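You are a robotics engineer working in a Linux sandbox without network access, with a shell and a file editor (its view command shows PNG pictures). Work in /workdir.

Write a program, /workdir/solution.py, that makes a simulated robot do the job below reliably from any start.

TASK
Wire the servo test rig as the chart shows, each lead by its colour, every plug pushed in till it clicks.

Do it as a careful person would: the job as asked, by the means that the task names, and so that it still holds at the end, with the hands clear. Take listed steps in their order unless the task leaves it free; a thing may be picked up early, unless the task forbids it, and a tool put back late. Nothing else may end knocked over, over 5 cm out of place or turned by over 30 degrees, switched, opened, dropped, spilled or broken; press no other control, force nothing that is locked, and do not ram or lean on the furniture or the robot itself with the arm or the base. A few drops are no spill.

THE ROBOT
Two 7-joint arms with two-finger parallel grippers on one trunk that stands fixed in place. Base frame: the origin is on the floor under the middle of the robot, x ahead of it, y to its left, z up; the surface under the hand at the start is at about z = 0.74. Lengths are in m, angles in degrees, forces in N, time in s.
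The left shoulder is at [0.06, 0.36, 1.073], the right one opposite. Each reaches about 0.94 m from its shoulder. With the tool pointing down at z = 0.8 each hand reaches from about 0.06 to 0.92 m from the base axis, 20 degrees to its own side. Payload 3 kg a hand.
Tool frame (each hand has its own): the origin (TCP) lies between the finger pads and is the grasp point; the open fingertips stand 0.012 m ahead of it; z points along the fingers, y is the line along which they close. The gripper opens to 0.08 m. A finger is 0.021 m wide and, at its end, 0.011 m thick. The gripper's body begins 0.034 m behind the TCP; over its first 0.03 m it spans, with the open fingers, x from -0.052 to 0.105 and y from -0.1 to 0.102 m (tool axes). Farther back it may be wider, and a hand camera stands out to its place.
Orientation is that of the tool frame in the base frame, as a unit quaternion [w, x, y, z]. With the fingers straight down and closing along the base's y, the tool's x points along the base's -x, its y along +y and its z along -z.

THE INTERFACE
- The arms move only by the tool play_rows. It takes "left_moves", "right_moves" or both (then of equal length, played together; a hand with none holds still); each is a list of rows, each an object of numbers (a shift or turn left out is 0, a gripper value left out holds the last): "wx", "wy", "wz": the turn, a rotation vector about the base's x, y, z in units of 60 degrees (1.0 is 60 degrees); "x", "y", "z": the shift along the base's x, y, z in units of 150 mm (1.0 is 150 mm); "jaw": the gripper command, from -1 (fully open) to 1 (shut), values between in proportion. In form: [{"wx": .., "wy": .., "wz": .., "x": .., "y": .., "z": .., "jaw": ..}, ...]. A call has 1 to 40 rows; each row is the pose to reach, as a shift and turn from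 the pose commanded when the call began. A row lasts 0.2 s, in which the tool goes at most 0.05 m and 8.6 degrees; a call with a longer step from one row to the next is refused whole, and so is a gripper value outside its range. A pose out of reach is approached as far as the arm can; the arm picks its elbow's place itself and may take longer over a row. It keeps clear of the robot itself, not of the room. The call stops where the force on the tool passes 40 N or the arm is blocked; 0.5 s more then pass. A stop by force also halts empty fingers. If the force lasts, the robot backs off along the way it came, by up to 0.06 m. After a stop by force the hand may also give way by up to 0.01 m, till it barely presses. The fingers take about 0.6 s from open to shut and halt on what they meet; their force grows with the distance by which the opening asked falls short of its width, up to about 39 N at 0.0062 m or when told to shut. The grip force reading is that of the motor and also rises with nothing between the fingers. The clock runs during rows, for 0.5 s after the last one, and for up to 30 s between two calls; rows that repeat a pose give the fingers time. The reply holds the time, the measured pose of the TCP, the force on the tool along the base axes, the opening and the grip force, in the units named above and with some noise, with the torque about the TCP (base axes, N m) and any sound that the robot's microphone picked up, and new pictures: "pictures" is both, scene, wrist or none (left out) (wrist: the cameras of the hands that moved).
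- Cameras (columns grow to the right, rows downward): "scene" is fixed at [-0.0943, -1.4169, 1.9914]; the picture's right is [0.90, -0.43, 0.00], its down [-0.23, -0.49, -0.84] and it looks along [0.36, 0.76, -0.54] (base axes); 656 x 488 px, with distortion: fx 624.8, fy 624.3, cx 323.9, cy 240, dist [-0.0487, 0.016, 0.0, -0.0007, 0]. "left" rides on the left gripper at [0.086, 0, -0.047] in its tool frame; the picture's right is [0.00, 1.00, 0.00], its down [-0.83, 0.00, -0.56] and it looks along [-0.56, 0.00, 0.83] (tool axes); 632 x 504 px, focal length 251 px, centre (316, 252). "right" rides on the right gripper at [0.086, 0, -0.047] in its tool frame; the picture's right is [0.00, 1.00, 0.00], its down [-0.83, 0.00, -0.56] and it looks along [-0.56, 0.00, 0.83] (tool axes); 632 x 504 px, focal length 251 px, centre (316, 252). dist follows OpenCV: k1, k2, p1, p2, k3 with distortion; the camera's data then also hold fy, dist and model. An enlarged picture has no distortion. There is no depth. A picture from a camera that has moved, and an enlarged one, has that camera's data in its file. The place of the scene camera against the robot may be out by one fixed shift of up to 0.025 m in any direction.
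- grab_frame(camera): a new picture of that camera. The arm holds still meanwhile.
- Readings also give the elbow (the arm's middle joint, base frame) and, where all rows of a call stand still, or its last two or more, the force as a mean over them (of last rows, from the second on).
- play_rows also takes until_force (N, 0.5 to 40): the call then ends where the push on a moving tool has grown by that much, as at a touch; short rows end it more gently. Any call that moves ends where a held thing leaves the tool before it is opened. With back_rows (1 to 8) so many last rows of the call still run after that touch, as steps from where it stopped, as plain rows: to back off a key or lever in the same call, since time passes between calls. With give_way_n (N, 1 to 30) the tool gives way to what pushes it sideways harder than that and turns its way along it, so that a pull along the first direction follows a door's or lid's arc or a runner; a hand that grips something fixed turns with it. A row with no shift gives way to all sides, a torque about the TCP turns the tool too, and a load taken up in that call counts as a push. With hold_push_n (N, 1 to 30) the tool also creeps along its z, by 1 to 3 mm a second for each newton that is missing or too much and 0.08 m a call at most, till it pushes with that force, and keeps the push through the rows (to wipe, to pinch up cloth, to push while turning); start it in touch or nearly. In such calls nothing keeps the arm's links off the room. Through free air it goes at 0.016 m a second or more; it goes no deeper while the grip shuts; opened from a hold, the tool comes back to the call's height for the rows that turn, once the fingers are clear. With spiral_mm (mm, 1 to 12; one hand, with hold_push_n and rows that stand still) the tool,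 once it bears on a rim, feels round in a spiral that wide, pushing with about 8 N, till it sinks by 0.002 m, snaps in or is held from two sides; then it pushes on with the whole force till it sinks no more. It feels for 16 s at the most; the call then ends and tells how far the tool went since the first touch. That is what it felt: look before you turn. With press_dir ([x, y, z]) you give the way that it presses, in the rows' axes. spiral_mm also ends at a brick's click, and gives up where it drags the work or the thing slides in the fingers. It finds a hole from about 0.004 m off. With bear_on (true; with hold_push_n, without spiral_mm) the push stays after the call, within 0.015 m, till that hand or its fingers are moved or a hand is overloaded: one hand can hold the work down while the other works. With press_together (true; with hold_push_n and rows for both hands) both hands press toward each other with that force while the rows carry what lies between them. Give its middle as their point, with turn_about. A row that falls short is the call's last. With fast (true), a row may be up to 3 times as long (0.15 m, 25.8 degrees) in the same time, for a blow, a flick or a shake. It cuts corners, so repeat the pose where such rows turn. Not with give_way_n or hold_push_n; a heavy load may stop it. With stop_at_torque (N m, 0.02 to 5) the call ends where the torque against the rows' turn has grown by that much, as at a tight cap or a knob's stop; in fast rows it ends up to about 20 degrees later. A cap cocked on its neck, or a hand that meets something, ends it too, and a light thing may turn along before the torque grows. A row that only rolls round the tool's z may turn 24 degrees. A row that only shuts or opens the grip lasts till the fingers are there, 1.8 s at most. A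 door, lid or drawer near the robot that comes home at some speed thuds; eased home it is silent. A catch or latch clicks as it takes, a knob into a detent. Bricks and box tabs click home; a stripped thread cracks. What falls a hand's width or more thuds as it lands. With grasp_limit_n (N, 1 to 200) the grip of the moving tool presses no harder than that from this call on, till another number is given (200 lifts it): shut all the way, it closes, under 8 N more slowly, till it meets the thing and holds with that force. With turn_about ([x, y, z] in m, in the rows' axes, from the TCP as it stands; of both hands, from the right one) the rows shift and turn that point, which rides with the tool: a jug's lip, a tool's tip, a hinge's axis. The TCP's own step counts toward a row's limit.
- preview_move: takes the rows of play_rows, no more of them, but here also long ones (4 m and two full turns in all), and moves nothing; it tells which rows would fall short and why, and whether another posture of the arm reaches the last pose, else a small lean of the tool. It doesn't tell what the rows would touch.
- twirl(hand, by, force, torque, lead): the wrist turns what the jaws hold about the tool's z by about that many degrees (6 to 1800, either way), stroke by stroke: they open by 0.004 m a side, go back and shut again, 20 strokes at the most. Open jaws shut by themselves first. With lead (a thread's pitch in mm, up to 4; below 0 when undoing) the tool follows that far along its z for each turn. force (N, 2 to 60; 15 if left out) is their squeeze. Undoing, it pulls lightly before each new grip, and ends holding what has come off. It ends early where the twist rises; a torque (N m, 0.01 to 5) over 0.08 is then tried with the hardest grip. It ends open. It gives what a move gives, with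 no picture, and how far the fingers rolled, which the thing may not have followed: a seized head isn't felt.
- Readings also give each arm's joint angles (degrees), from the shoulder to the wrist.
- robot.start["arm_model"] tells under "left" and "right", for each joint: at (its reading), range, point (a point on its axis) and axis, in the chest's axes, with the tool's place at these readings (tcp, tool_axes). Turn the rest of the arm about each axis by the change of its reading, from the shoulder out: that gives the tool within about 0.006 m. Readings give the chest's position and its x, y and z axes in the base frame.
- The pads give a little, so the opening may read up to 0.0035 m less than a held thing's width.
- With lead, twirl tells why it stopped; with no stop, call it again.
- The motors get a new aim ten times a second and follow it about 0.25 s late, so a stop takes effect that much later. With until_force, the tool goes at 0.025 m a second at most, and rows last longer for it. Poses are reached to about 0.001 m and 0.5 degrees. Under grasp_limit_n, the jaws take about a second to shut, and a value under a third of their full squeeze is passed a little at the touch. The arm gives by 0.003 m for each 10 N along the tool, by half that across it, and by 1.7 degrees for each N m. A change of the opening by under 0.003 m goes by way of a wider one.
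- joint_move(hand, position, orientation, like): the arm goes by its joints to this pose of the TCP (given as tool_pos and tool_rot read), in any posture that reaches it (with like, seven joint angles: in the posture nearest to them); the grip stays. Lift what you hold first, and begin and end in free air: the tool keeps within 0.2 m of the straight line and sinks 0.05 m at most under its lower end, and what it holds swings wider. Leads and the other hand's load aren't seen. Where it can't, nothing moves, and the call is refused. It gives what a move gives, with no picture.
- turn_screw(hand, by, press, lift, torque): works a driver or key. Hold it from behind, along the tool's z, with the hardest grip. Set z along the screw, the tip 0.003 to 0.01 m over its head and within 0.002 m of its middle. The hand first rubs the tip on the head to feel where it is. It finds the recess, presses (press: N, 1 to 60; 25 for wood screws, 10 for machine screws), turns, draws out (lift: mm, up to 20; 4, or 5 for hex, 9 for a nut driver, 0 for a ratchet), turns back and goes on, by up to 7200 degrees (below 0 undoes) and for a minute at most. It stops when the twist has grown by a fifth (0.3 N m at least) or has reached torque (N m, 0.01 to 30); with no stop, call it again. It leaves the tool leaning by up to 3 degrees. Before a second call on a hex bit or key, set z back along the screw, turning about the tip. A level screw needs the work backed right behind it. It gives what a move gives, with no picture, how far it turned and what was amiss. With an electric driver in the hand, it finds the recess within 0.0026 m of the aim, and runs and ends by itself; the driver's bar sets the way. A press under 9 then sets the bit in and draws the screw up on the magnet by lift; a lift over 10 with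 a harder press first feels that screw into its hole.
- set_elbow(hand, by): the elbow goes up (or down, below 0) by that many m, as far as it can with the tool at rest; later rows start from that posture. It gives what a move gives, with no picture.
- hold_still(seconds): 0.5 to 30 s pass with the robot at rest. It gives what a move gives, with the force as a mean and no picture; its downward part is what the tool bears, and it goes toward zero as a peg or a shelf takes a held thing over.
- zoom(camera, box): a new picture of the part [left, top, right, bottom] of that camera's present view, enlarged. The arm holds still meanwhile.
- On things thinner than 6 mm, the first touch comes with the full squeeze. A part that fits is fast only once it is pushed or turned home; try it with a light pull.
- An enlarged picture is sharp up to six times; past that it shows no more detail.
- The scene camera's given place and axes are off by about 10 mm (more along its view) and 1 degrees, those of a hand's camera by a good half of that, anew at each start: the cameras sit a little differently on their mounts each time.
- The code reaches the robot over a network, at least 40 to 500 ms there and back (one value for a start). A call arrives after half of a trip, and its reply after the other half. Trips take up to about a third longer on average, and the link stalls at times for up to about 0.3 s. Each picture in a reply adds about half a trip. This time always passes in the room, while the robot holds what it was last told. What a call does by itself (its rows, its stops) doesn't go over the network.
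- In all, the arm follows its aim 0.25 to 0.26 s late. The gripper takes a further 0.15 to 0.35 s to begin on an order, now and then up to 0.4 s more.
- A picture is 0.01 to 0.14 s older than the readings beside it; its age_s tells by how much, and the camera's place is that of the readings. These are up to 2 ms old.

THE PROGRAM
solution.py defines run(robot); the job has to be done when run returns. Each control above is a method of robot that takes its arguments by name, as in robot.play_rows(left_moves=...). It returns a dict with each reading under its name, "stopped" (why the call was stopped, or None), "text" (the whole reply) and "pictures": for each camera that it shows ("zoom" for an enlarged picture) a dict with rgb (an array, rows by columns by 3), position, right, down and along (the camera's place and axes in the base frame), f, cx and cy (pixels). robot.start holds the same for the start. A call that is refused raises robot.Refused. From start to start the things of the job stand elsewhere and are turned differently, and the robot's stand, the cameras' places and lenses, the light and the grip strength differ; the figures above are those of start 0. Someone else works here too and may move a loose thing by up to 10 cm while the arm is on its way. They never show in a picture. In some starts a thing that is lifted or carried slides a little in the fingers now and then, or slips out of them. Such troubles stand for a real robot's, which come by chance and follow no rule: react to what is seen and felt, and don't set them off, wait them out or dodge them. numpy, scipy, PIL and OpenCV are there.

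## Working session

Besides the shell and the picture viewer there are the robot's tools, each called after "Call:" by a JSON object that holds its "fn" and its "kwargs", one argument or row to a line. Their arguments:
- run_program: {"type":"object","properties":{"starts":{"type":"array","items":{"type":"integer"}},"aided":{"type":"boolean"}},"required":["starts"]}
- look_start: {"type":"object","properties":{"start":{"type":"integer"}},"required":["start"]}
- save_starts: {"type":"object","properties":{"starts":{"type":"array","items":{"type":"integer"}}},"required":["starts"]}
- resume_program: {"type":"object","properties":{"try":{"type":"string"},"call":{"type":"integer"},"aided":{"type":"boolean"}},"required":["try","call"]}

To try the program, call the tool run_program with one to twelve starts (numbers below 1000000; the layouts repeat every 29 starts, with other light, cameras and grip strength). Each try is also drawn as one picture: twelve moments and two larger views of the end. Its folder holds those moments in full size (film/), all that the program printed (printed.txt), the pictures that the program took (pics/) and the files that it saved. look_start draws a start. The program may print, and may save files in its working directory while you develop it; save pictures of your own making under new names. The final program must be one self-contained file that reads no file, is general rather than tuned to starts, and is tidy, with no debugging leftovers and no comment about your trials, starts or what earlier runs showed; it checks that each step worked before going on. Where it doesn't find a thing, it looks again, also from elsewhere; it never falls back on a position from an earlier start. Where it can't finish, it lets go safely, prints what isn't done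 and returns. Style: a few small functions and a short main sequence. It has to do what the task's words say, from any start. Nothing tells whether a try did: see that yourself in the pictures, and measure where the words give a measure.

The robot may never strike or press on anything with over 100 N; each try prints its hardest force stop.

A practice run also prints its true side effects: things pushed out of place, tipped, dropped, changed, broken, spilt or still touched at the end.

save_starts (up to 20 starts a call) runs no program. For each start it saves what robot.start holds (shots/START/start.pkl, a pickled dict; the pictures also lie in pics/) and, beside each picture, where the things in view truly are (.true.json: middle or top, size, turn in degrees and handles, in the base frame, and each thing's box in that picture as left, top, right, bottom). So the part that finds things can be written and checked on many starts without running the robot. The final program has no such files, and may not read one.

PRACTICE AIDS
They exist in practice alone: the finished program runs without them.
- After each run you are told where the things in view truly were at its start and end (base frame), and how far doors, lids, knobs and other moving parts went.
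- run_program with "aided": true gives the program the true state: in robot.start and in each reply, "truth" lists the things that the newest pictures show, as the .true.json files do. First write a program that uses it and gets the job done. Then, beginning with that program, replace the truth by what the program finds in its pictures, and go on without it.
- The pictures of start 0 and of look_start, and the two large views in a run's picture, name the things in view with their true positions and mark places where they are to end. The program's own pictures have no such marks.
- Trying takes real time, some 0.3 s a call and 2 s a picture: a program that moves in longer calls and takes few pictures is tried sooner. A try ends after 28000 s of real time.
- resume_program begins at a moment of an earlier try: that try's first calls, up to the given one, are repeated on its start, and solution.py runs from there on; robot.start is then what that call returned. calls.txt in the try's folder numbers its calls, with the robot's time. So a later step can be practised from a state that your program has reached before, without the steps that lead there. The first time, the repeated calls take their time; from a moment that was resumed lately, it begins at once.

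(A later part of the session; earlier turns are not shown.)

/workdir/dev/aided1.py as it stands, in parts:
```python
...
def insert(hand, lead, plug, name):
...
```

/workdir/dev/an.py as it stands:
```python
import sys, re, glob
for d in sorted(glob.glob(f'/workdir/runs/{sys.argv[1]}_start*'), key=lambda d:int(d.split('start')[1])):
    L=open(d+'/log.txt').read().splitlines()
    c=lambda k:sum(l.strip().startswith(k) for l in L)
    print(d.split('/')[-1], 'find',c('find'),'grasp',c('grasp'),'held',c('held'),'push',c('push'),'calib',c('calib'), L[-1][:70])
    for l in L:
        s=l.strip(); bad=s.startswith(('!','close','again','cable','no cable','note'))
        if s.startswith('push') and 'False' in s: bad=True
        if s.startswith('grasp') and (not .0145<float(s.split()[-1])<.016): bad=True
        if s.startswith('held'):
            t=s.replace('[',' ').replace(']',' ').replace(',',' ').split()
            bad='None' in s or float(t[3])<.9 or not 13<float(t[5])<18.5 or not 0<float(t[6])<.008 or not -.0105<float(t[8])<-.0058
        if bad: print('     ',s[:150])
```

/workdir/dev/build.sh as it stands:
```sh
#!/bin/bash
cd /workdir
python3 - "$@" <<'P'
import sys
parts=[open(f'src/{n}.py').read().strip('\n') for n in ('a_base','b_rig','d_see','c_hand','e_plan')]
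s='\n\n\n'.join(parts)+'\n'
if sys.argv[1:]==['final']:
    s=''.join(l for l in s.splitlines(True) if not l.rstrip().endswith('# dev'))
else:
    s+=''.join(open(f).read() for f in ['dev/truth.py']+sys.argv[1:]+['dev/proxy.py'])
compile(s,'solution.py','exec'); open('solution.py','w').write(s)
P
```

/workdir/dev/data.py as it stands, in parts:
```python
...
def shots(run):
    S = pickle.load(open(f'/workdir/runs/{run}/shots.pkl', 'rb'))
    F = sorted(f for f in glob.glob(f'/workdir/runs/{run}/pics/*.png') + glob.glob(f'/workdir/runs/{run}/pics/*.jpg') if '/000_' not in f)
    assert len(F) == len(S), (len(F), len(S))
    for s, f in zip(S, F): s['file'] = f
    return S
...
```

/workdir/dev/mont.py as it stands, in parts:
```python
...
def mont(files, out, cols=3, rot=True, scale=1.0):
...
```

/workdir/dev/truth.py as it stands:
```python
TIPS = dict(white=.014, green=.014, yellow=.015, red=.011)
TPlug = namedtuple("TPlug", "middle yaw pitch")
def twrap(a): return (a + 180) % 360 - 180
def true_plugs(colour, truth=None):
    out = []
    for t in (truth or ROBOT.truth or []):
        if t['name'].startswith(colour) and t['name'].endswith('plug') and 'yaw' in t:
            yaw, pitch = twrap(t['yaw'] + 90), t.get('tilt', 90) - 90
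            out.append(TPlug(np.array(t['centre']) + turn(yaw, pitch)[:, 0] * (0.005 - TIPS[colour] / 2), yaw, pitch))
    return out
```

Call:
{"fn": "run_program", "kwargs": {
  "starts": [3,4,6,7,10,11,14,12],
  "aided": true
}}

```text
start 3: the program ran to its end; ended at 579 s after 359 calls; force stops 0; side effects: none; picture: runs/022_start3/film.png
truly, at the start (base frame, m): yellow stop lead middle [0.591, 0.05, 0.743]; yellow stop plug middle [0.677, 0.109, 0.747], turned -70.0 degrees; yellow stop plug middle [0.695, 0.06, 0.747], turned -70.0 degrees; red power lead middle [0.554, 0.293, 0.743]; red power plug middle [0.655, 0.272, 0.747], turned -116.0 degrees; red power plug middle [0.632, 0.226, 0.747], turned -116.0 degrees; green bus lead middle [0.594, -0.213, 0.743]; green bus plug middle [0.672, -0.143, 0.747], turned -62.0 degrees; green bus plug middle [0.696, -0.189, 0.747], turned -62.0 degrees; white bus lead middle [0.56, -0.043, 0.743]; white bus plug middle [0.66, -0.014, 0.747], turned -88.0 degrees; white bus plug middle [0.662, -0.066, 0.747], turned -88.0 degrees; green trial ball middle [0.715, -0.395, 0.758], turned 90.0 degrees
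truly, at the end (base frame, m): yellow stop lead middle [0.664, 0.198, 0.762]; yellow stop plug middle [0.753, 0.285, 0.782], turned -90.0 degrees; yellow stop plug middle [0.753, 0.113, 0.782], turned -90.0 degrees; red power lead middle [0.659, 0.128, 0.763]; red power plug middle [0.751, 0.195, 0.782], turned -90.0 degrees; red power plug middle [0.751, 0.065, 0.782], turned -90.0 degrees; green bus lead middle [0.663, -0.073, 0.765]; green bus plug middle [0.752, 0.017, 0.782], turned -90.0 degrees; green bus plug middle [0.753, -0.163, 0.782], turned -90.0 degrees; white bus lead middle [0.66, -0.129, 0.762]; white bus plug middle [0.752, -0.053, 0.782], turned -90.0 degrees; white bus plug middle [0.753, -0.207, 0.782], turned -90.0 degrees; orange jaw middle [0.566, -0.486, 0.748], turned 120.0 degrees; white jaw middle [0.628, -0.487, 0.748], turned 120.0 degrees; green trial ball middle [0.715, -0.395, 0.758], turned 90.0 degrees; red trial ball middle [0.715, -0.445, 0.758], turned 90.0 degrees

start 4: the program ran to its end; ended at 663 s after 381 calls; force stops 0; side effects: none; picture: runs/022_start4/film.png
truly, at the start (base frame, m): yellow stop lead middle [0.605, 0.154, 0.743]; yellow stop plug middle [0.709, 0.149, 0.747], turned -107.0 degrees; yellow stop plug middle [0.694, 0.099, 0.747], turned -107.0 degrees; red power lead middle [0.564, 0.228, 0.743]; red power plug middle [0.665, 0.249, 0.747], turned -93.0 degrees; red power plug middle [0.663, 0.197, 0.747], turned -93.0 degrees; green bus lead middle [0.53, -0.153, 0.743]; green bus plug middle [0.619, -0.098, 0.747], turned -73.0 degrees; green bus plug middle [0.634, -0.148, 0.747], turned -73.0 degrees; white bus lead middle [0.556, -0.002, 0.743]; white bus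 plug middle [0.661, 0.006, 0.747], turned -100.0 degrees; white bus plug middle [0.652, -0.045, 0.747], turned -100.0 degrees; green trial ball middle [0.715, -0.395, 0.758], turned 90.0 degrees; red trial ball middle [0.715, -0.445, 0.758], turned 90.0 degrees; orange jaw middle [0.567, -0.486, 0.748], turned 120.0 degrees; white jaw middle [0.628, -0.487, 0.748], turned 120.0 degrees
truly, at the end (base frame, m): yellow stop lead middle [0.663, 0.198, 0.762]; yellow stop plug middle [0.753, 0.285, 0.782], turned -90.0 degrees; yellow stop plug middle [0.753, 0.113, 0.782], turned -90.0 degrees; red power lead middle [0.657, 0.129, 0.763]; red power plug middle [0.751, 0.195, 0.782], turned -90.0 degrees; red power plug middle [0.751, 0.065, 0.782], turned -90.0 degrees; green bus lead middle [0.663, -0.072, 0.765]; green bus plug middle [0.752, 0.017, 0.782], turned -90.0 degrees; green bus plug middle [0.753, -0.163, 0.782], turned -90.0 degrees; white bus lead middle [0.661, -0.128, 0.763]; white bus plug middle [0.753, -0.053, 0.782], turned -90.0 degrees; white bus plug middle [0.753, -0.207, 0.782], turned -90.0 degrees; orange jaw middle [0.567, -0.486, 0.748], turned 120.0 degrees; white jaw middle [0.628, -0.487, 0.748], turned 120.0 degrees; green trial ball middle [0.715, -0.395, 0.758], turned 90.0 degrees; red trial ball middle [0.715, -0.445, 0.758], turned 90.0 degrees

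start 6: the program ran to its end; ended at 704 s after 388 calls; force stops 0; side effects: none; picture: runs/022_start6/film.png
truly, at the start (base frame, m): yellow stop lead middle [0.572, 0.176, 0.743]; yellow stop plug middle [0.669, 0.215, 0.747], turned -82.0 degrees; yellow stop plug middle [0.676, 0.164, 0.747], turned -82.0 degrees; red power lead middle [0.615, 0.334, 0.743]; red power plug middle [0.707, 0.379, 0.747], turned -79.0 degrees; red power plug middle [0.718, 0.328, 0.747], turned -79.0 degrees; green bus lead middle [0.598, -0.06, 0.743]; green bus plug middle [0.7, -0.082, 0.747], turned -116.0 degrees; green bus plug middle [0.677, -0.128, 0.747], turned -116.0 degrees; white bus lead middle [0.601, 0.037, 0.743]; white bus plug middle [0.705, 0.029, 0.747], turned -109.0 degrees; white bus plug middle [0.689, -0.02, 0.747], turned -109.0 degrees; green trial ball middle [0.715, -0.345, 0.758], turned 90.0 degrees; red trial ball middle [0.715, -0.395, 0.758], turned 90.0 degrees; white jaw middle [0.628, -0.437, 0.748], turned 120.0 degrees; orange jaw middle [0.567, -0.436, 0.748], turned 120.0 degrees
truly, at the end (base frame, m): yellow stop lead middle [0.663, 0.248, 0.762]; yellow stop plug middle [0.753, 0.335, 0.782], turned -90.0 degrees; yellow stop plug middle [0.753, 0.163, 0.782], turned -91.0 degrees; red power lead middle [0.657, 0.18, 0.763]; red power plug middle [0.751, 0.245, 0.782], turned -90.0 degrees; red power plug middle [0.751, 0.115, 0.782], turned -90.0 degrees; green bus lead middle [0.663, -0.021, 0.766]; green bus plug middle [0.752, 0.067, 0.782], turned -90.0 degrees; green bus plug middle [0.752, -0.113, 0.782], turned -90.0 degrees; white bus lead middle [0.66, -0.08, 0.763]; white bus plug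 middle [0.752, -0.003, 0.782], turned -90.0 degrees; white bus plug middle [0.752, -0.157, 0.782], turned -89.0 degrees; orange jaw middle [0.567, -0.436, 0.748], turned 120.0 degrees; white jaw middle [0.628, -0.437, 0.748], turned 120.0 degrees; green trial ball middle [0.715, -0.345, 0.758], turned 90.0 degrees; red trial ball middle [0.715, -0.395, 0.758], turned 90.0 degrees

start 7: the program ran to its end; ended at 636 s after 359 calls; force stops 0; side effects: none; picture: runs/022_start7/film.png
truly, at the start (base frame, m): yellow stop lead middle [0.614, 0.108, 0.743]; yellow stop plug middle [0.716, 0.132, 0.747], turned -91.0 degrees; yellow stop plug middle [0.714, 0.08, 0.747], turned -91.0 degrees; red power lead middle [0.532, 0.231, 0.743]; red power plug middle [0.635, 0.234, 0.747], turned -103.0 degrees; red power plug middle [0.623, 0.183, 0.747], turned -103.0 degrees; green bus lead middle [0.619, -0.12, 0.743]; green bus plug middle [0.718, -0.087, 0.747], turned -86.0 degrees; green bus plug middle [0.722, -0.139, 0.747], turned -86.0 degrees; white bus lead middle [0.558, 0.024, 0.743]; white bus plug middle [0.661, 0.043, 0.747], turned -94.0 degrees; white bus plug middle [0.657, -0.009, 0.747], turned -94.0 degrees; green trial ball middle [0.715, -0.395, 0.758], turned 90.0 degrees; red trial ball middle [0.715, -0.445, 0.758], turned 90.0 degrees
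truly, at the end (base frame, m): yellow stop lead middle [0.664, 0.197, 0.762]; yellow stop plug middle [0.753, 0.285, 0.782], turned -90.0 degrees; yellow stop plug middle [0.753, 0.113, 0.782], turned -90.0 degrees; red power lead middle [0.658, 0.129, 0.763]; red power plug middle [0.751, 0.195, 0.782], turned -90.0 degrees; red power plug middle [0.751, 0.065, 0.782], turned -90.0 degrees; green bus lead middle [0.663, -0.072, 0.766]; green bus plug middle [0.752, 0.017, 0.782], turned -90.0 degrees; green bus plug middle [0.752, -0.163, 0.783], turned -90.0 degrees; white bus lead middle [0.66, -0.129, 0.763]; white bus plug middle [0.752, -0.053, 0.782], turned -90.0 degrees; white bus plug middle [0.752, -0.207, 0.782], turned -90.0 degrees; orange jaw middle [0.566, -0.486, 0.748], turned 120.0 degrees; white jaw middle [0.628, -0.487, 0.748], turned 120.0 degrees; green trial ball middle [0.715, -0.395, 0.758], turned 90.0 degrees; red trial ball middle [0.715, -0.445, 0.758], turned 90.0 degrees

start 10: the program ran to its end; ended at 617 s after 371 calls; force stops 0; side effects: none; picture: runs/022_start10/film.png
truly, at the start (base frame, m): yellow stop lead middle [0.59, 0.173, 0.743]; yellow stop plug middle [0.693, 0.155, 0.747], turned -115.0 degrees; yellow stop plug middle [0.672, 0.108, 0.747], turned -115.0 degrees; red power lead middle [0.569, 0.303, 0.743]; red power plug middle [0.671, 0.294, 0.747], turned -110.0 degrees; red power plug middle [0.653, 0.245, 0.747], turned -110.0 degrees; green bus lead middle [0.533, -0.059, 0.743]; green bus plug middle [0.633, -0.091, 0.747], turned -122.0 degrees; green bus plug middle [0.605, -0.135, 0.747], turned -122.0 degrees; white bus lead middle [0.583, 0.033, 0.743]; white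 bus plug middle [0.683, 0.061, 0.747], turned -88.0 degrees; white bus plug middle [0.684, 0.009, 0.747], turned -88.0 degrees; green trial ball middle [0.715, -0.395, 0.758], turned 90.0 degrees
truly, at the end (base frame, m): yellow stop lead middle [0.663, 0.198, 0.762]; yellow stop plug middle [0.753, 0.285, 0.782], turned -90.0 degrees; yellow stop plug middle [0.753, 0.113, 0.782], turned -90.0 degrees; red power lead middle [0.658, 0.131, 0.763]; red power plug middle [0.751, 0.196, 0.782], turned -91.0 degrees; red power plug middle [0.751, 0.065, 0.782], turned -90.0 degrees; green bus lead middle [0.663, -0.071, 0.765]; green bus plug middle [0.752, 0.017, 0.782], turned -90.0 degrees; green bus plug middle [0.752, -0.162, 0.781], turned -90.0 degrees; white bus lead middle [0.66, -0.129, 0.763]; white bus plug middle [0.752, -0.053, 0.782], turned -90.0 degrees; white bus plug middle [0.753, -0.207, 0.782], turned -90.0 degrees; orange jaw middle [0.567, -0.486, 0.748], turned 120.0 degrees; white jaw middle [0.628, -0.487, 0.748], turned 120.0 degrees; green trial ball middle [0.715, -0.395, 0.758], turned 90.0 degrees; red trial ball middle [0.715, -0.445, 0.758], turned 90.0 degrees

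start 11: the program ran to its end; ended at 827 s after 451 calls; force stops 0; side effects: none; picture: runs/022_start11/film.png
truly, at the start (base frame, m): yellow stop lead middle [0.563, 0.065, 0.743]; yellow stop plug middle [0.664, 0.095, 0.747], turned -88.0 degrees; yellow stop plug middle [0.666, 0.043, 0.747], turned -88.0 degrees; red power lead middle [0.543, 0.281, 0.743]; red power plug middle [0.641, 0.25, 0.747], turned -122.0 degrees; red power plug middle [0.613, 0.206, 0.747], turned -122.0 degrees; green bus lead middle [0.587, -0.219, 0.743]; green bus plug middle [0.679, -0.17, 0.747], turned -76.0 degrees; green bus plug middle [0.691, -0.22, 0.747], turned -76.0 degrees; white bus lead middle [0.582, -0.08, 0.743]; white bus plug middle [0.68, -0.042, 0.747], turned -83.0 degrees; white bus plug middle [0.686, -0.094, 0.747], turned -83.0 degrees; green trial ball middle [0.715, -0.395, 0.758], turned 90.0 degrees; orange jaw middle [0.566, -0.486, 0.748], turned 120.0 degrees; red trial ball middle [0.715, -0.445, 0.758], turned 90.0 degrees; white jaw middle [0.628, -0.487, 0.748], turned 120.0 degrees
truly, at the end (base frame, m): yellow stop lead middle [0.664, 0.197, 0.762]; yellow stop plug middle [0.753, 0.285, 0.782], turned -90.0 degrees; yellow stop plug middle [0.753, 0.113, 0.782], turned -90.0 degrees; red power lead middle [0.659, 0.127, 0.763]; red power plug middle [0.751, 0.195, 0.782], turned -90.0 degrees; red power plug middle [0.751, 0.065, 0.782], turned -90.0 degrees; green bus lead middle [0.664, -0.071, 0.765]; green bus plug middle [0.752, 0.017, 0.782], turned -90.0 degrees; green bus plug middle [0.752, -0.163, 0.782], turned -90.0 degrees; white bus lead middle [0.662, -0.128, 0.763]; white bus plug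 middle [0.752, -0.053, 0.782], turned -90.0 degrees; white bus plug middle [0.752, -0.207, 0.782], turned -90.0 degrees; orange jaw middle [0.566, -0.486, 0.748], turned 120.0 degrees; white jaw middle [0.628, -0.487, 0.748], turned 120.0 degrees; green trial ball middle [0.715, -0.395, 0.758], turned 90.0 degrees; red trial ball middle [0.715, -0.445, 0.758], turned 90.0 degrees

start 14: the program ran to its end; ended at 628 s after 383 calls; force stops 0; side effects: none; picture: runs/022_start14/film.png
truly, at the start (base frame, m): yellow stop lead middle [0.56, 0.163, 0.743]; yellow stop plug middle [0.665, 0.159, 0.747], turned -107.0 degrees; yellow stop plug middle [0.65, 0.109, 0.747], turned -107.0 degrees; red power lead middle [0.546, 0.242, 0.743]; red power plug middle [0.638, 0.287, 0.747], turned -79.0 degrees; red power plug middle [0.648, 0.236, 0.747], turned -79.0 degrees; green bus lead middle [0.595, -0.131, 0.743]; green bus plug middle [0.697, -0.154, 0.747], turned -117.0 degrees; green bus plug middle [0.673, -0.201, 0.747], turned -117.0 degrees; white bus lead middle [0.598, -0.029, 0.743]; white bus plug middle [0.679, 0.037, 0.747], turned -65.0 degrees; white bus plug middle [0.701, -0.01, 0.747], turned -65.0 degrees; green trial ball middle [0.715, -0.395, 0.758], turned 90.0 degrees; red trial ball middle [0.715, -0.445, 0.758], turned 90.0 degrees; white jaw middle [0.628, -0.487, 0.748], turned 120.0 degrees; orange jaw middle [0.567, -0.486, 0.748], turned 120.0 degrees
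truly, at the end (base frame, m): yellow stop lead middle [0.663, 0.2, 0.761]; yellow stop plug middle [0.753, 0.285, 0.782], turned -90.0 degrees; yellow stop plug middle [0.753, 0.113, 0.782], turned -90.0 degrees; red power lead middle [0.657, 0.13, 0.762]; red power plug middle [0.751, 0.195, 0.782], turned -90.0 degrees; red power plug middle [0.75, 0.066, 0.782], turned -91.0 degrees; green bus lead middle [0.664, -0.07, 0.766]; green bus plug middle [0.752, 0.017, 0.782], turned -90.0 degrees; green bus plug middle [0.752, -0.163, 0.782], turned -90.0 degrees; white bus lead middle [0.66, -0.129, 0.763]; white bus plug middle [0.752, -0.053, 0.782], turned -89.0 degrees; white bus plug middle [0.752, -0.206, 0.782], turned -90.0 degrees; orange jaw middle [0.567, -0.486, 0.748], turned 120.0 degrees; white jaw middle [0.628, -0.487, 0.748], turned 120.0 degrees; green trial ball middle [0.715, -0.395, 0.758], turned 90.0 degrees; red trial ball middle [0.715, -0.445, 0.758], turned 90.0 degrees

start 12: the program ran to its end; ended at 622 s after 355 calls; force stops 0; side effects: none; picture: runs/022_start12/film.png
truly, at the start (base frame, m): yellow stop lead middle [0.588, 0.145, 0.743]; yellow stop plug middle [0.693, 0.141, 0.747], turned -104.0 degrees; yellow stop plug middle [0.677, 0.091, 0.747], turned -107.0 degrees; red power lead middle [0.519, 0.175, 0.744]; red power plug middle [0.624, 0.174, 0.747], turned -104.0 degrees; red power plug middle [0.606, 0.125, 0.748], turned -105.0 degrees; green bus lead middle [0.579, -0.091, 0.745]; green bus plug middle [0.68, -0.135, 0.747], turned -124.0 degrees; green bus plug middle [0.639, -0.169, 0.747], turned -125.0 degrees; white bus lead middle [0.584, -0.037, 0.744]; white bus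 plug middle [0.655, 0.034, 0.747], turned -62.0 degrees; white bus plug middle [0.688, -0.008, 0.747], turned -62.0 degrees; green trial ball middle [0.715, -0.395, 0.758], turned 90.0 degrees; orange jaw middle [0.566, -0.486, 0.748], turned 120.0 degrees; red trial ball middle [0.715, -0.445, 0.758], turned 90.0 degrees; white jaw middle [0.628, -0.487, 0.748], turned 120.0 degrees
truly, at the end (base frame, m): yellow stop lead middle [0.663, 0.198, 0.762]; yellow stop plug middle [0.753, 0.285, 0.782], turned -90.0 degrees; yellow stop plug middle [0.753, 0.113, 0.782], turned -90.0 degrees; red power lead middle [0.657, 0.13, 0.763]; red power plug middle [0.751, 0.195, 0.782], turned -90.0 degrees; red power plug middle [0.751, 0.065, 0.782], turned -91.0 degrees; green bus lead middle [0.665, -0.072, 0.762]; green bus plug middle [0.753, 0.017, 0.782], turned -90.0 degrees; green bus plug middle [0.753, -0.163, 0.782], turned -90.0 degrees; white bus lead middle [0.66, -0.13, 0.762]; white bus plug middle [0.752, -0.053, 0.782], turned -90.0 degrees; white bus plug middle [0.752, -0.207, 0.782], turned -90.0 degrees; orange jaw middle [0.566, -0.486, 0.748], turned 120.0 degrees; white jaw middle [0.628, -0.487, 0.748], turned 120.0 degrees; green trial ball middle [0.715, -0.395, 0.758], turned 90.0 degrees; red trial ball middle [0.715, -0.445, 0.758], turned 90.0 degrees
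```

```bash
cd /workdir; dev/build.sh final; python3 dev/an.py 022 | cut -c1-130
```

```text
022_start3 find 18 grasp 16 held 10 push 8 calib 2 real time 589 calls 359 pictures 75 elbow 0.3812
      note DROP 244 base servo IN [-0.052, -0.228, 0.011] 0 0.0
      held 260 right 0.9108 0.015 23.6321 [0.0045, -0.0003, -0.008]
      note DROP 307 power unit OUT [-0.041, 0.129, 0.009] 0 0.0
      cable 320 [0.6922, 0.1798, 0.7585] 0.0 [-0.0012, -0.0022, -0.0041] 0.0024
022_start4 find 19 grasp 17 held 10 push 8 calib 2 real time 669 calls 381 pictures 78 elbow 0.3981
      note DROP 204 base servo OUT [-0.046, -0.269, 0.011] 0 0.0
      cable 217 [0.6892, -0.1743, 0.7585] -4.9076 [-0.0012, -0.0009, -0.0043] 0.0031
      note DROP 280 base servo IN [-0.061, -0.227, 0.012] 0 0.015
      note DROP 343 power unit OUT [-0.186, 0.148, 0.027] 55 0.0002
022_start6 find 19 grasp 18 held 11 push 8 calib 2 real time 685 calls 388 pictures 79 elbow 0.4312
      grasp 87 left [0.713, 0.3271, 0.7588] yaw 10.879 [0.0011, -0.0001, 0.0007] width 0.0144
      held 180 right 0.9645 0.0147 14.146 [0.0049, -0.0008, -0.011]
      note DROP 205 base servo OUT [-0.069, -0.271, 0.015] 0 0.0
      held 221 right 0.9543 0.0149 13.6285 [0.0102, -0.0007, -0.0107]
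      held 242 left 1.0 0.0146 2.8049 [-0.001, 0.0002, -0.0116]
      note DROP 288 base servo IN [-0.048, -0.228, 0.009] 0 0.0
      held 304 right 0.8994 0.0149 23.6191 [0.0013, -0.0008, -0.0074]
      note DROP 350 power unit OUT [-0.169, 0.145, 0.025] 42 0.0
      held 366 left 0.9994 0.015 16.5614 [-0.0001, 0.0002, -0.0053]
022_start7 find 18 grasp 17 held 10 push 8 calib 2 real time 649 calls 359 pictures 75 elbow 0.3934
      note DROP 199 base servo OUT [-0.114, -0.271, 0.025] 0 0.0
      note DROP 260 base servo IN [-0.047, -0.227, 0.01] 0 0.0
      held 276 right 0.8473 0.0148 22.0957 [0.0038, -0.0002, -0.0081]
      note DROP 324 power unit OUT [-0.048, 0.13, 0.011] 0 0.0
      held 340 left 0.9985 0.0151 19.2935 [0.0037, -0.0002, -0.0085]
022_start10 find 17 grasp 16 held 10 push 9 calib 3 real time 677 calls 371 pictures 79 elbow 0.3903
      note DROP 260 base servo IN [-0.115, -0.229, 0.026] 0 0.0149
      held 280 right 0.9963 0.0152 27.1025 [0.0074, 0.0003, -0.0082]
      push 284 base servo IN False [-0.0058, 0.0002, -0.0057] 0.0152
      held 287 right 1.0 0.0151 28.8756 [0.0087, 0.0002, -0.0094]
      note DROP 332 power unit OUT [-0.043, 0.129, 0.009] 0 0.0001
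      held 348 left 0.9848 0.0146 20.6855 [0.0073, -0.0, -0.0093]
022_start11 find 23 grasp 20 held 11 push 8 calib 2 real time 839 calls 451 pictures 95 elbow 0.3815
      note DROP 204 base servo OUT [-0.046, -0.272, 0.008] 0 0.0001
      cable 217 [0.6932, -0.1729, 0.7591] 0.0 [0.0005, -0.0002, -0.0049] 0.0027
      note DROP 278 base servo IN [-0.124, -0.227, 0.025] -6 0.0
      close look 287 0.8456 Plug(middle=array([ 0.6546038 , -0.17465191,  0.74755858]), yaw=np.float64(-62.617740517573154), pitch
      close look 289 0.8352 Plug(middle=array([ 0.65440984, -0.17452167,  0.74755858]), yaw=np.float64(-63.796219292602174), pitch
      grasp 292 right [0.6529, -0.1714, 0.7569] yaw -63.7962 [0.0002, 0.0009, 0.0014] width 0.0197
      close look 304 0.8394 Plug(middle=array([ 0.65500939, -0.17507692,  0.74755858]), yaw=np.float64(-61.3997819545948), pitch=0
      close look 306 0.8353 Plug(middle=array([ 0.6547228 , -0.17373822,  0.74755858]), yaw=np.float64(-61.71116487691276), pitch=
      grasp 309 right [0.6531, -0.1707, 0.7569] yaw -61.7112 [0.0002, -0.0011, 0.0007] width 0.0194
      close look 321 0.806 Plug(middle=array([ 0.65478538, -0.17450705,  0.74755858]), yaw=np.float64(-60.10743820602397), pitch=0
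      close look 323 0.8475 Plug(middle=array([ 0.65432798, -0.17401459,  0.74755858]), yaw=np.float64(-61.3768846904739), pitch=0
      held 330 right 0.9988 0.0151 21.7962 [-0.0075, 0.0001, -0.0007]
      note DROP 393 power unit OUT [-0.041, 0.131, 0.01] 0 0.0
      cable 409 [0.6918, 0.1851, 0.7586] 0.0 [-0.0007, 0.0, -0.0042] 0.0027
022_start12 find 18 grasp 17 held 10 push 8 calib 2 real time 657 calls 355 pictures 75 elbow 0.3962
      grasp 105 left [0.6016, 0.1266, 0.7589] yaw -14.5866 [0.0004, -0.0003, 0.0005] width 0.0144
      grasp 150 left [0.6616, 0.1029, 0.7567] yaw -30.3597 [0.0006, 0.0005, 0.0001] width 0.0143
      held 235 right 0.9559 0.0153 23.376 [0.0035, -0.0004, -0.0074]
      note DROP 258 base servo IN [-0.047, -0.227, 0.009] 0 0.0
      held 274 right 0.9419 0.0151 23.5143 [0.0017, -0.0006, -0.0075]
      note DROP 320 power unit OUT [-0.061, 0.13, 0.013] 0 0.0001
      held 336 left 0.9936 0.015 21.9354 [0.003, 0.0003, -0.0072]
022_start14 find 18 grasp 17 held 12 push 10 calib 2 real time 726 calls 383 pictures 77 elbow 0.4085
      held 178 right 0.9912 0.0149 13.9091 [0.0057, 0.0001, -0.0106]
      held 200 right 0.9788 0.0146 15.9737 [0.006, 0.0003, -0.0114]
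      grasp 240 right [0.5265, -0.1379, 0.7567] yaw -94.8962 [-0.0004, 0.0004, 0.0009] width 0.0145
      note DROP 247 base servo IN [-0.072, -0.227, 0.016] 0 0.0144
      held 267 right 0.9966 0.0147 26.92 [0.0054, 0.0002, -0.0112]
      push 273 base servo IN False [-0.0058, 0.0003, -0.0055] 0.0145
      held 276 right 0.9807 0.0145 30.8255 [0.0061, 0.0001, -0.0114]
      push 282 base servo IN False [-0.0052, -0.0, -0.0068] 0.0145
      held 285 right 1.0 0.0145 32.1364 [0.0072, 0.0, -0.0118]
      held 304 right 0.8346 0.015 15.4301 [0.0067, 0.0004, -0.0098]
      note DROP 345 power unit OUT [-0.138, 0.136, 0.025] 19 0.0003
      grasp 357 left [0.6468, 0.1976, 0.7564] yaw 54.1873 [-0.0014, 0.001, 0.0024] width 0.0145
      held 361 left 0.9986 0.0145 17.7577 [0.0021, -0.0, -0.0107]
```

```bash
cd /workdir; grep "^2\(6[89]\|7[0-4]\|8[12]\) " runs/022_start14/moves.txt | sed 's/; the commanded pose is now//' | cut -c1-300; grep "^28[1-9] \|^29[0-2] " runs/022_start10/moves.txt | sed 's/; the commanded pose is now//'| cut -c1-300; grep "^calib" runs/022_start10/log.txt | cut -c1-150; OMP_NUM_THREADS=1 python3 - <<'E'
import sys; sys.path.insert(0,'dev')
from data import *; from mont import mont
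def f(run,*ns):
    S=shots(run); return [min(S,key=lambda s:abs(s['n']-n))['file'] for n in ns]
mont(f('022_start14',259,267,276)+f('022_start10',272,280,287),'pics/m.png',3,True,.7)
E
```

```text
268 438.6 r [0.7182, -0.1633, 0.7946] F [0.3, -0.3, -0.5] w 0.0145 j [29, 43, -14, 111, -10, 1, 31] 
269 439.6 r [0.7261, -0.1636, 0.7927] F [-0.4, -0.6, -1.0] w 0.0145 j [28, 44, -13, 109, -10, 2, 31] 
270 440.6 r [0.7278, -0.1626, 0.7934] F [1.0, 0.0, 0.3] w 0.0145 j [28, 44, -13, 109, -10, 2, 31] 
271 441.5 r [0.727, -0.1617, 0.7931] F [0.1, 0.6, -1.1] w 0.0145 j [28, 44, -13, 109, -10, 3, 31] 
272 442.5 r [0.7276, -0.1626, 0.793] F [0.7, -0.3, -0.1] w 0.0145 j [28, 44, -13, 109, -10, 2, 31] 
273 450.2 r [0.7401, -0.1622, 0.7877] F [-0.5, 0.8, 0.0] w 0.0145 j [26, 46, -11, 105, -10, 6, 29] stopped in row 10 (right hand): it sank and bears again, or is held from two sides  the right tool went since the first touch: [0.0073, 0.0001, -0.0052]
274 452.0 r [0.7107, -0.1631, 0.7874] F [0.2, 0.3, -0.7] w 0.0145 j [29, 43, -13, 112, -10, 2, 31] 
281 460.1 r [0.7271, -0.1625, 0.7954] F [-0.4, -0.3, 1.1] w 0.0145 j [28, 44, -13, 109, -10, 2, 31] 
282 473.4 r [0.7408, -0.1625, 0.7888] F [-0.1, 1.3, 0.7] w 0.0145 j [24, 46, -9, 104, -10, 8, 28] stopped in row 10 (right hand): it sank and bears again, or is held from two sides  the right tool went since the first touch: [0.0085, -0.0002, -0.006]
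281 471.4 r [0.715, -0.1622, 0.7887] F [0.3, -0.2, 0.4] w 0.0152 j [28, 44, -13, 111, -16, 0, 37] 
282 472.5 r [0.7243, -0.1634, 0.7896] F [0.2, 0.2, -0.9] w 0.0152 j [27, 44, -12, 109, -16, 2, 36] 
283 473.5 r [0.7248, -0.1621, 0.7895] F [0.1, 0.1, 0.0] w 0.0152 j [27, 44, -13, 109, -16, 2, 36] 
284 481.4 r [0.7379, -0.1623, 0.784] F [-1.1, -1.0, 0.7] w 0.0152 j [25, 46, -10, 105, -15, 5, 35] stopped in row 10 (right hand): it sank and bears again, or is held from two sides  the right tool went since the first touch: [0.0069, 0.0003, -0.0055]
285 483.2 r [0.7078, -0.1633, 0.7834] F [0.1, -0.4, -0.3] w 0.0152 j [29, 44, -14, 112, -16, 1, 37] 
286 485.3 r [0.6508, -0.1603, 0.8067] F [0.9, 0.0, -0.6] w 0.0151 j [11, 39, 8, 101, -3, 49, 19] 
288 487.6 r [0.713, -0.1642, 0.7911] F [-0.6, -0.2, 0.2] w 0.0151 j [28, 43, -13, 112, -16, 1, 37] 
289 488.9 r [0.7235, -0.1616, 0.7923] F [-0.5, -0.4, -0.3] w 0.0151 j [27, 44, -12, 109, -16, 2, 36] 
290 489.9 r [0.7235, -0.1615, 0.7924] F [-0.3, 0.5, 0.0] w 0.0151 j [27, 44, -13, 109, -16, 2, 36] 
291 490.9 r [0.7244, -0.1632, 0.7922] F [-0.6, 0.1, -0.2] w 0.0151 j [26, 44, -11, 109, -16, 2, 36] 
292 492.0 r [0.7235, -0.1628, 0.7921] F [0.1, 0.9, -0.5] w 0.0151 j [27, 44, -12, 109, -16, 2, 36] 
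calib left [0.78, 0.0625, 0.782, 0.0] 9 None None
calib left [0.779, 0.0775, 0.782, 0.0] 29 [0.7645, 0.0653, 0.7813, -0.1281] [-0.0082, -0.0007, 0.011, 0.0039, 0.005, 0.0046]
calib right [0.784, 0.0815, 0.782, 0.0] 40 [0.7645, 0.0655, 0.7815, 0.0197] [0.0061, -0.005, -0.0015, -0.0035, 0.0123, 0.0027]
```

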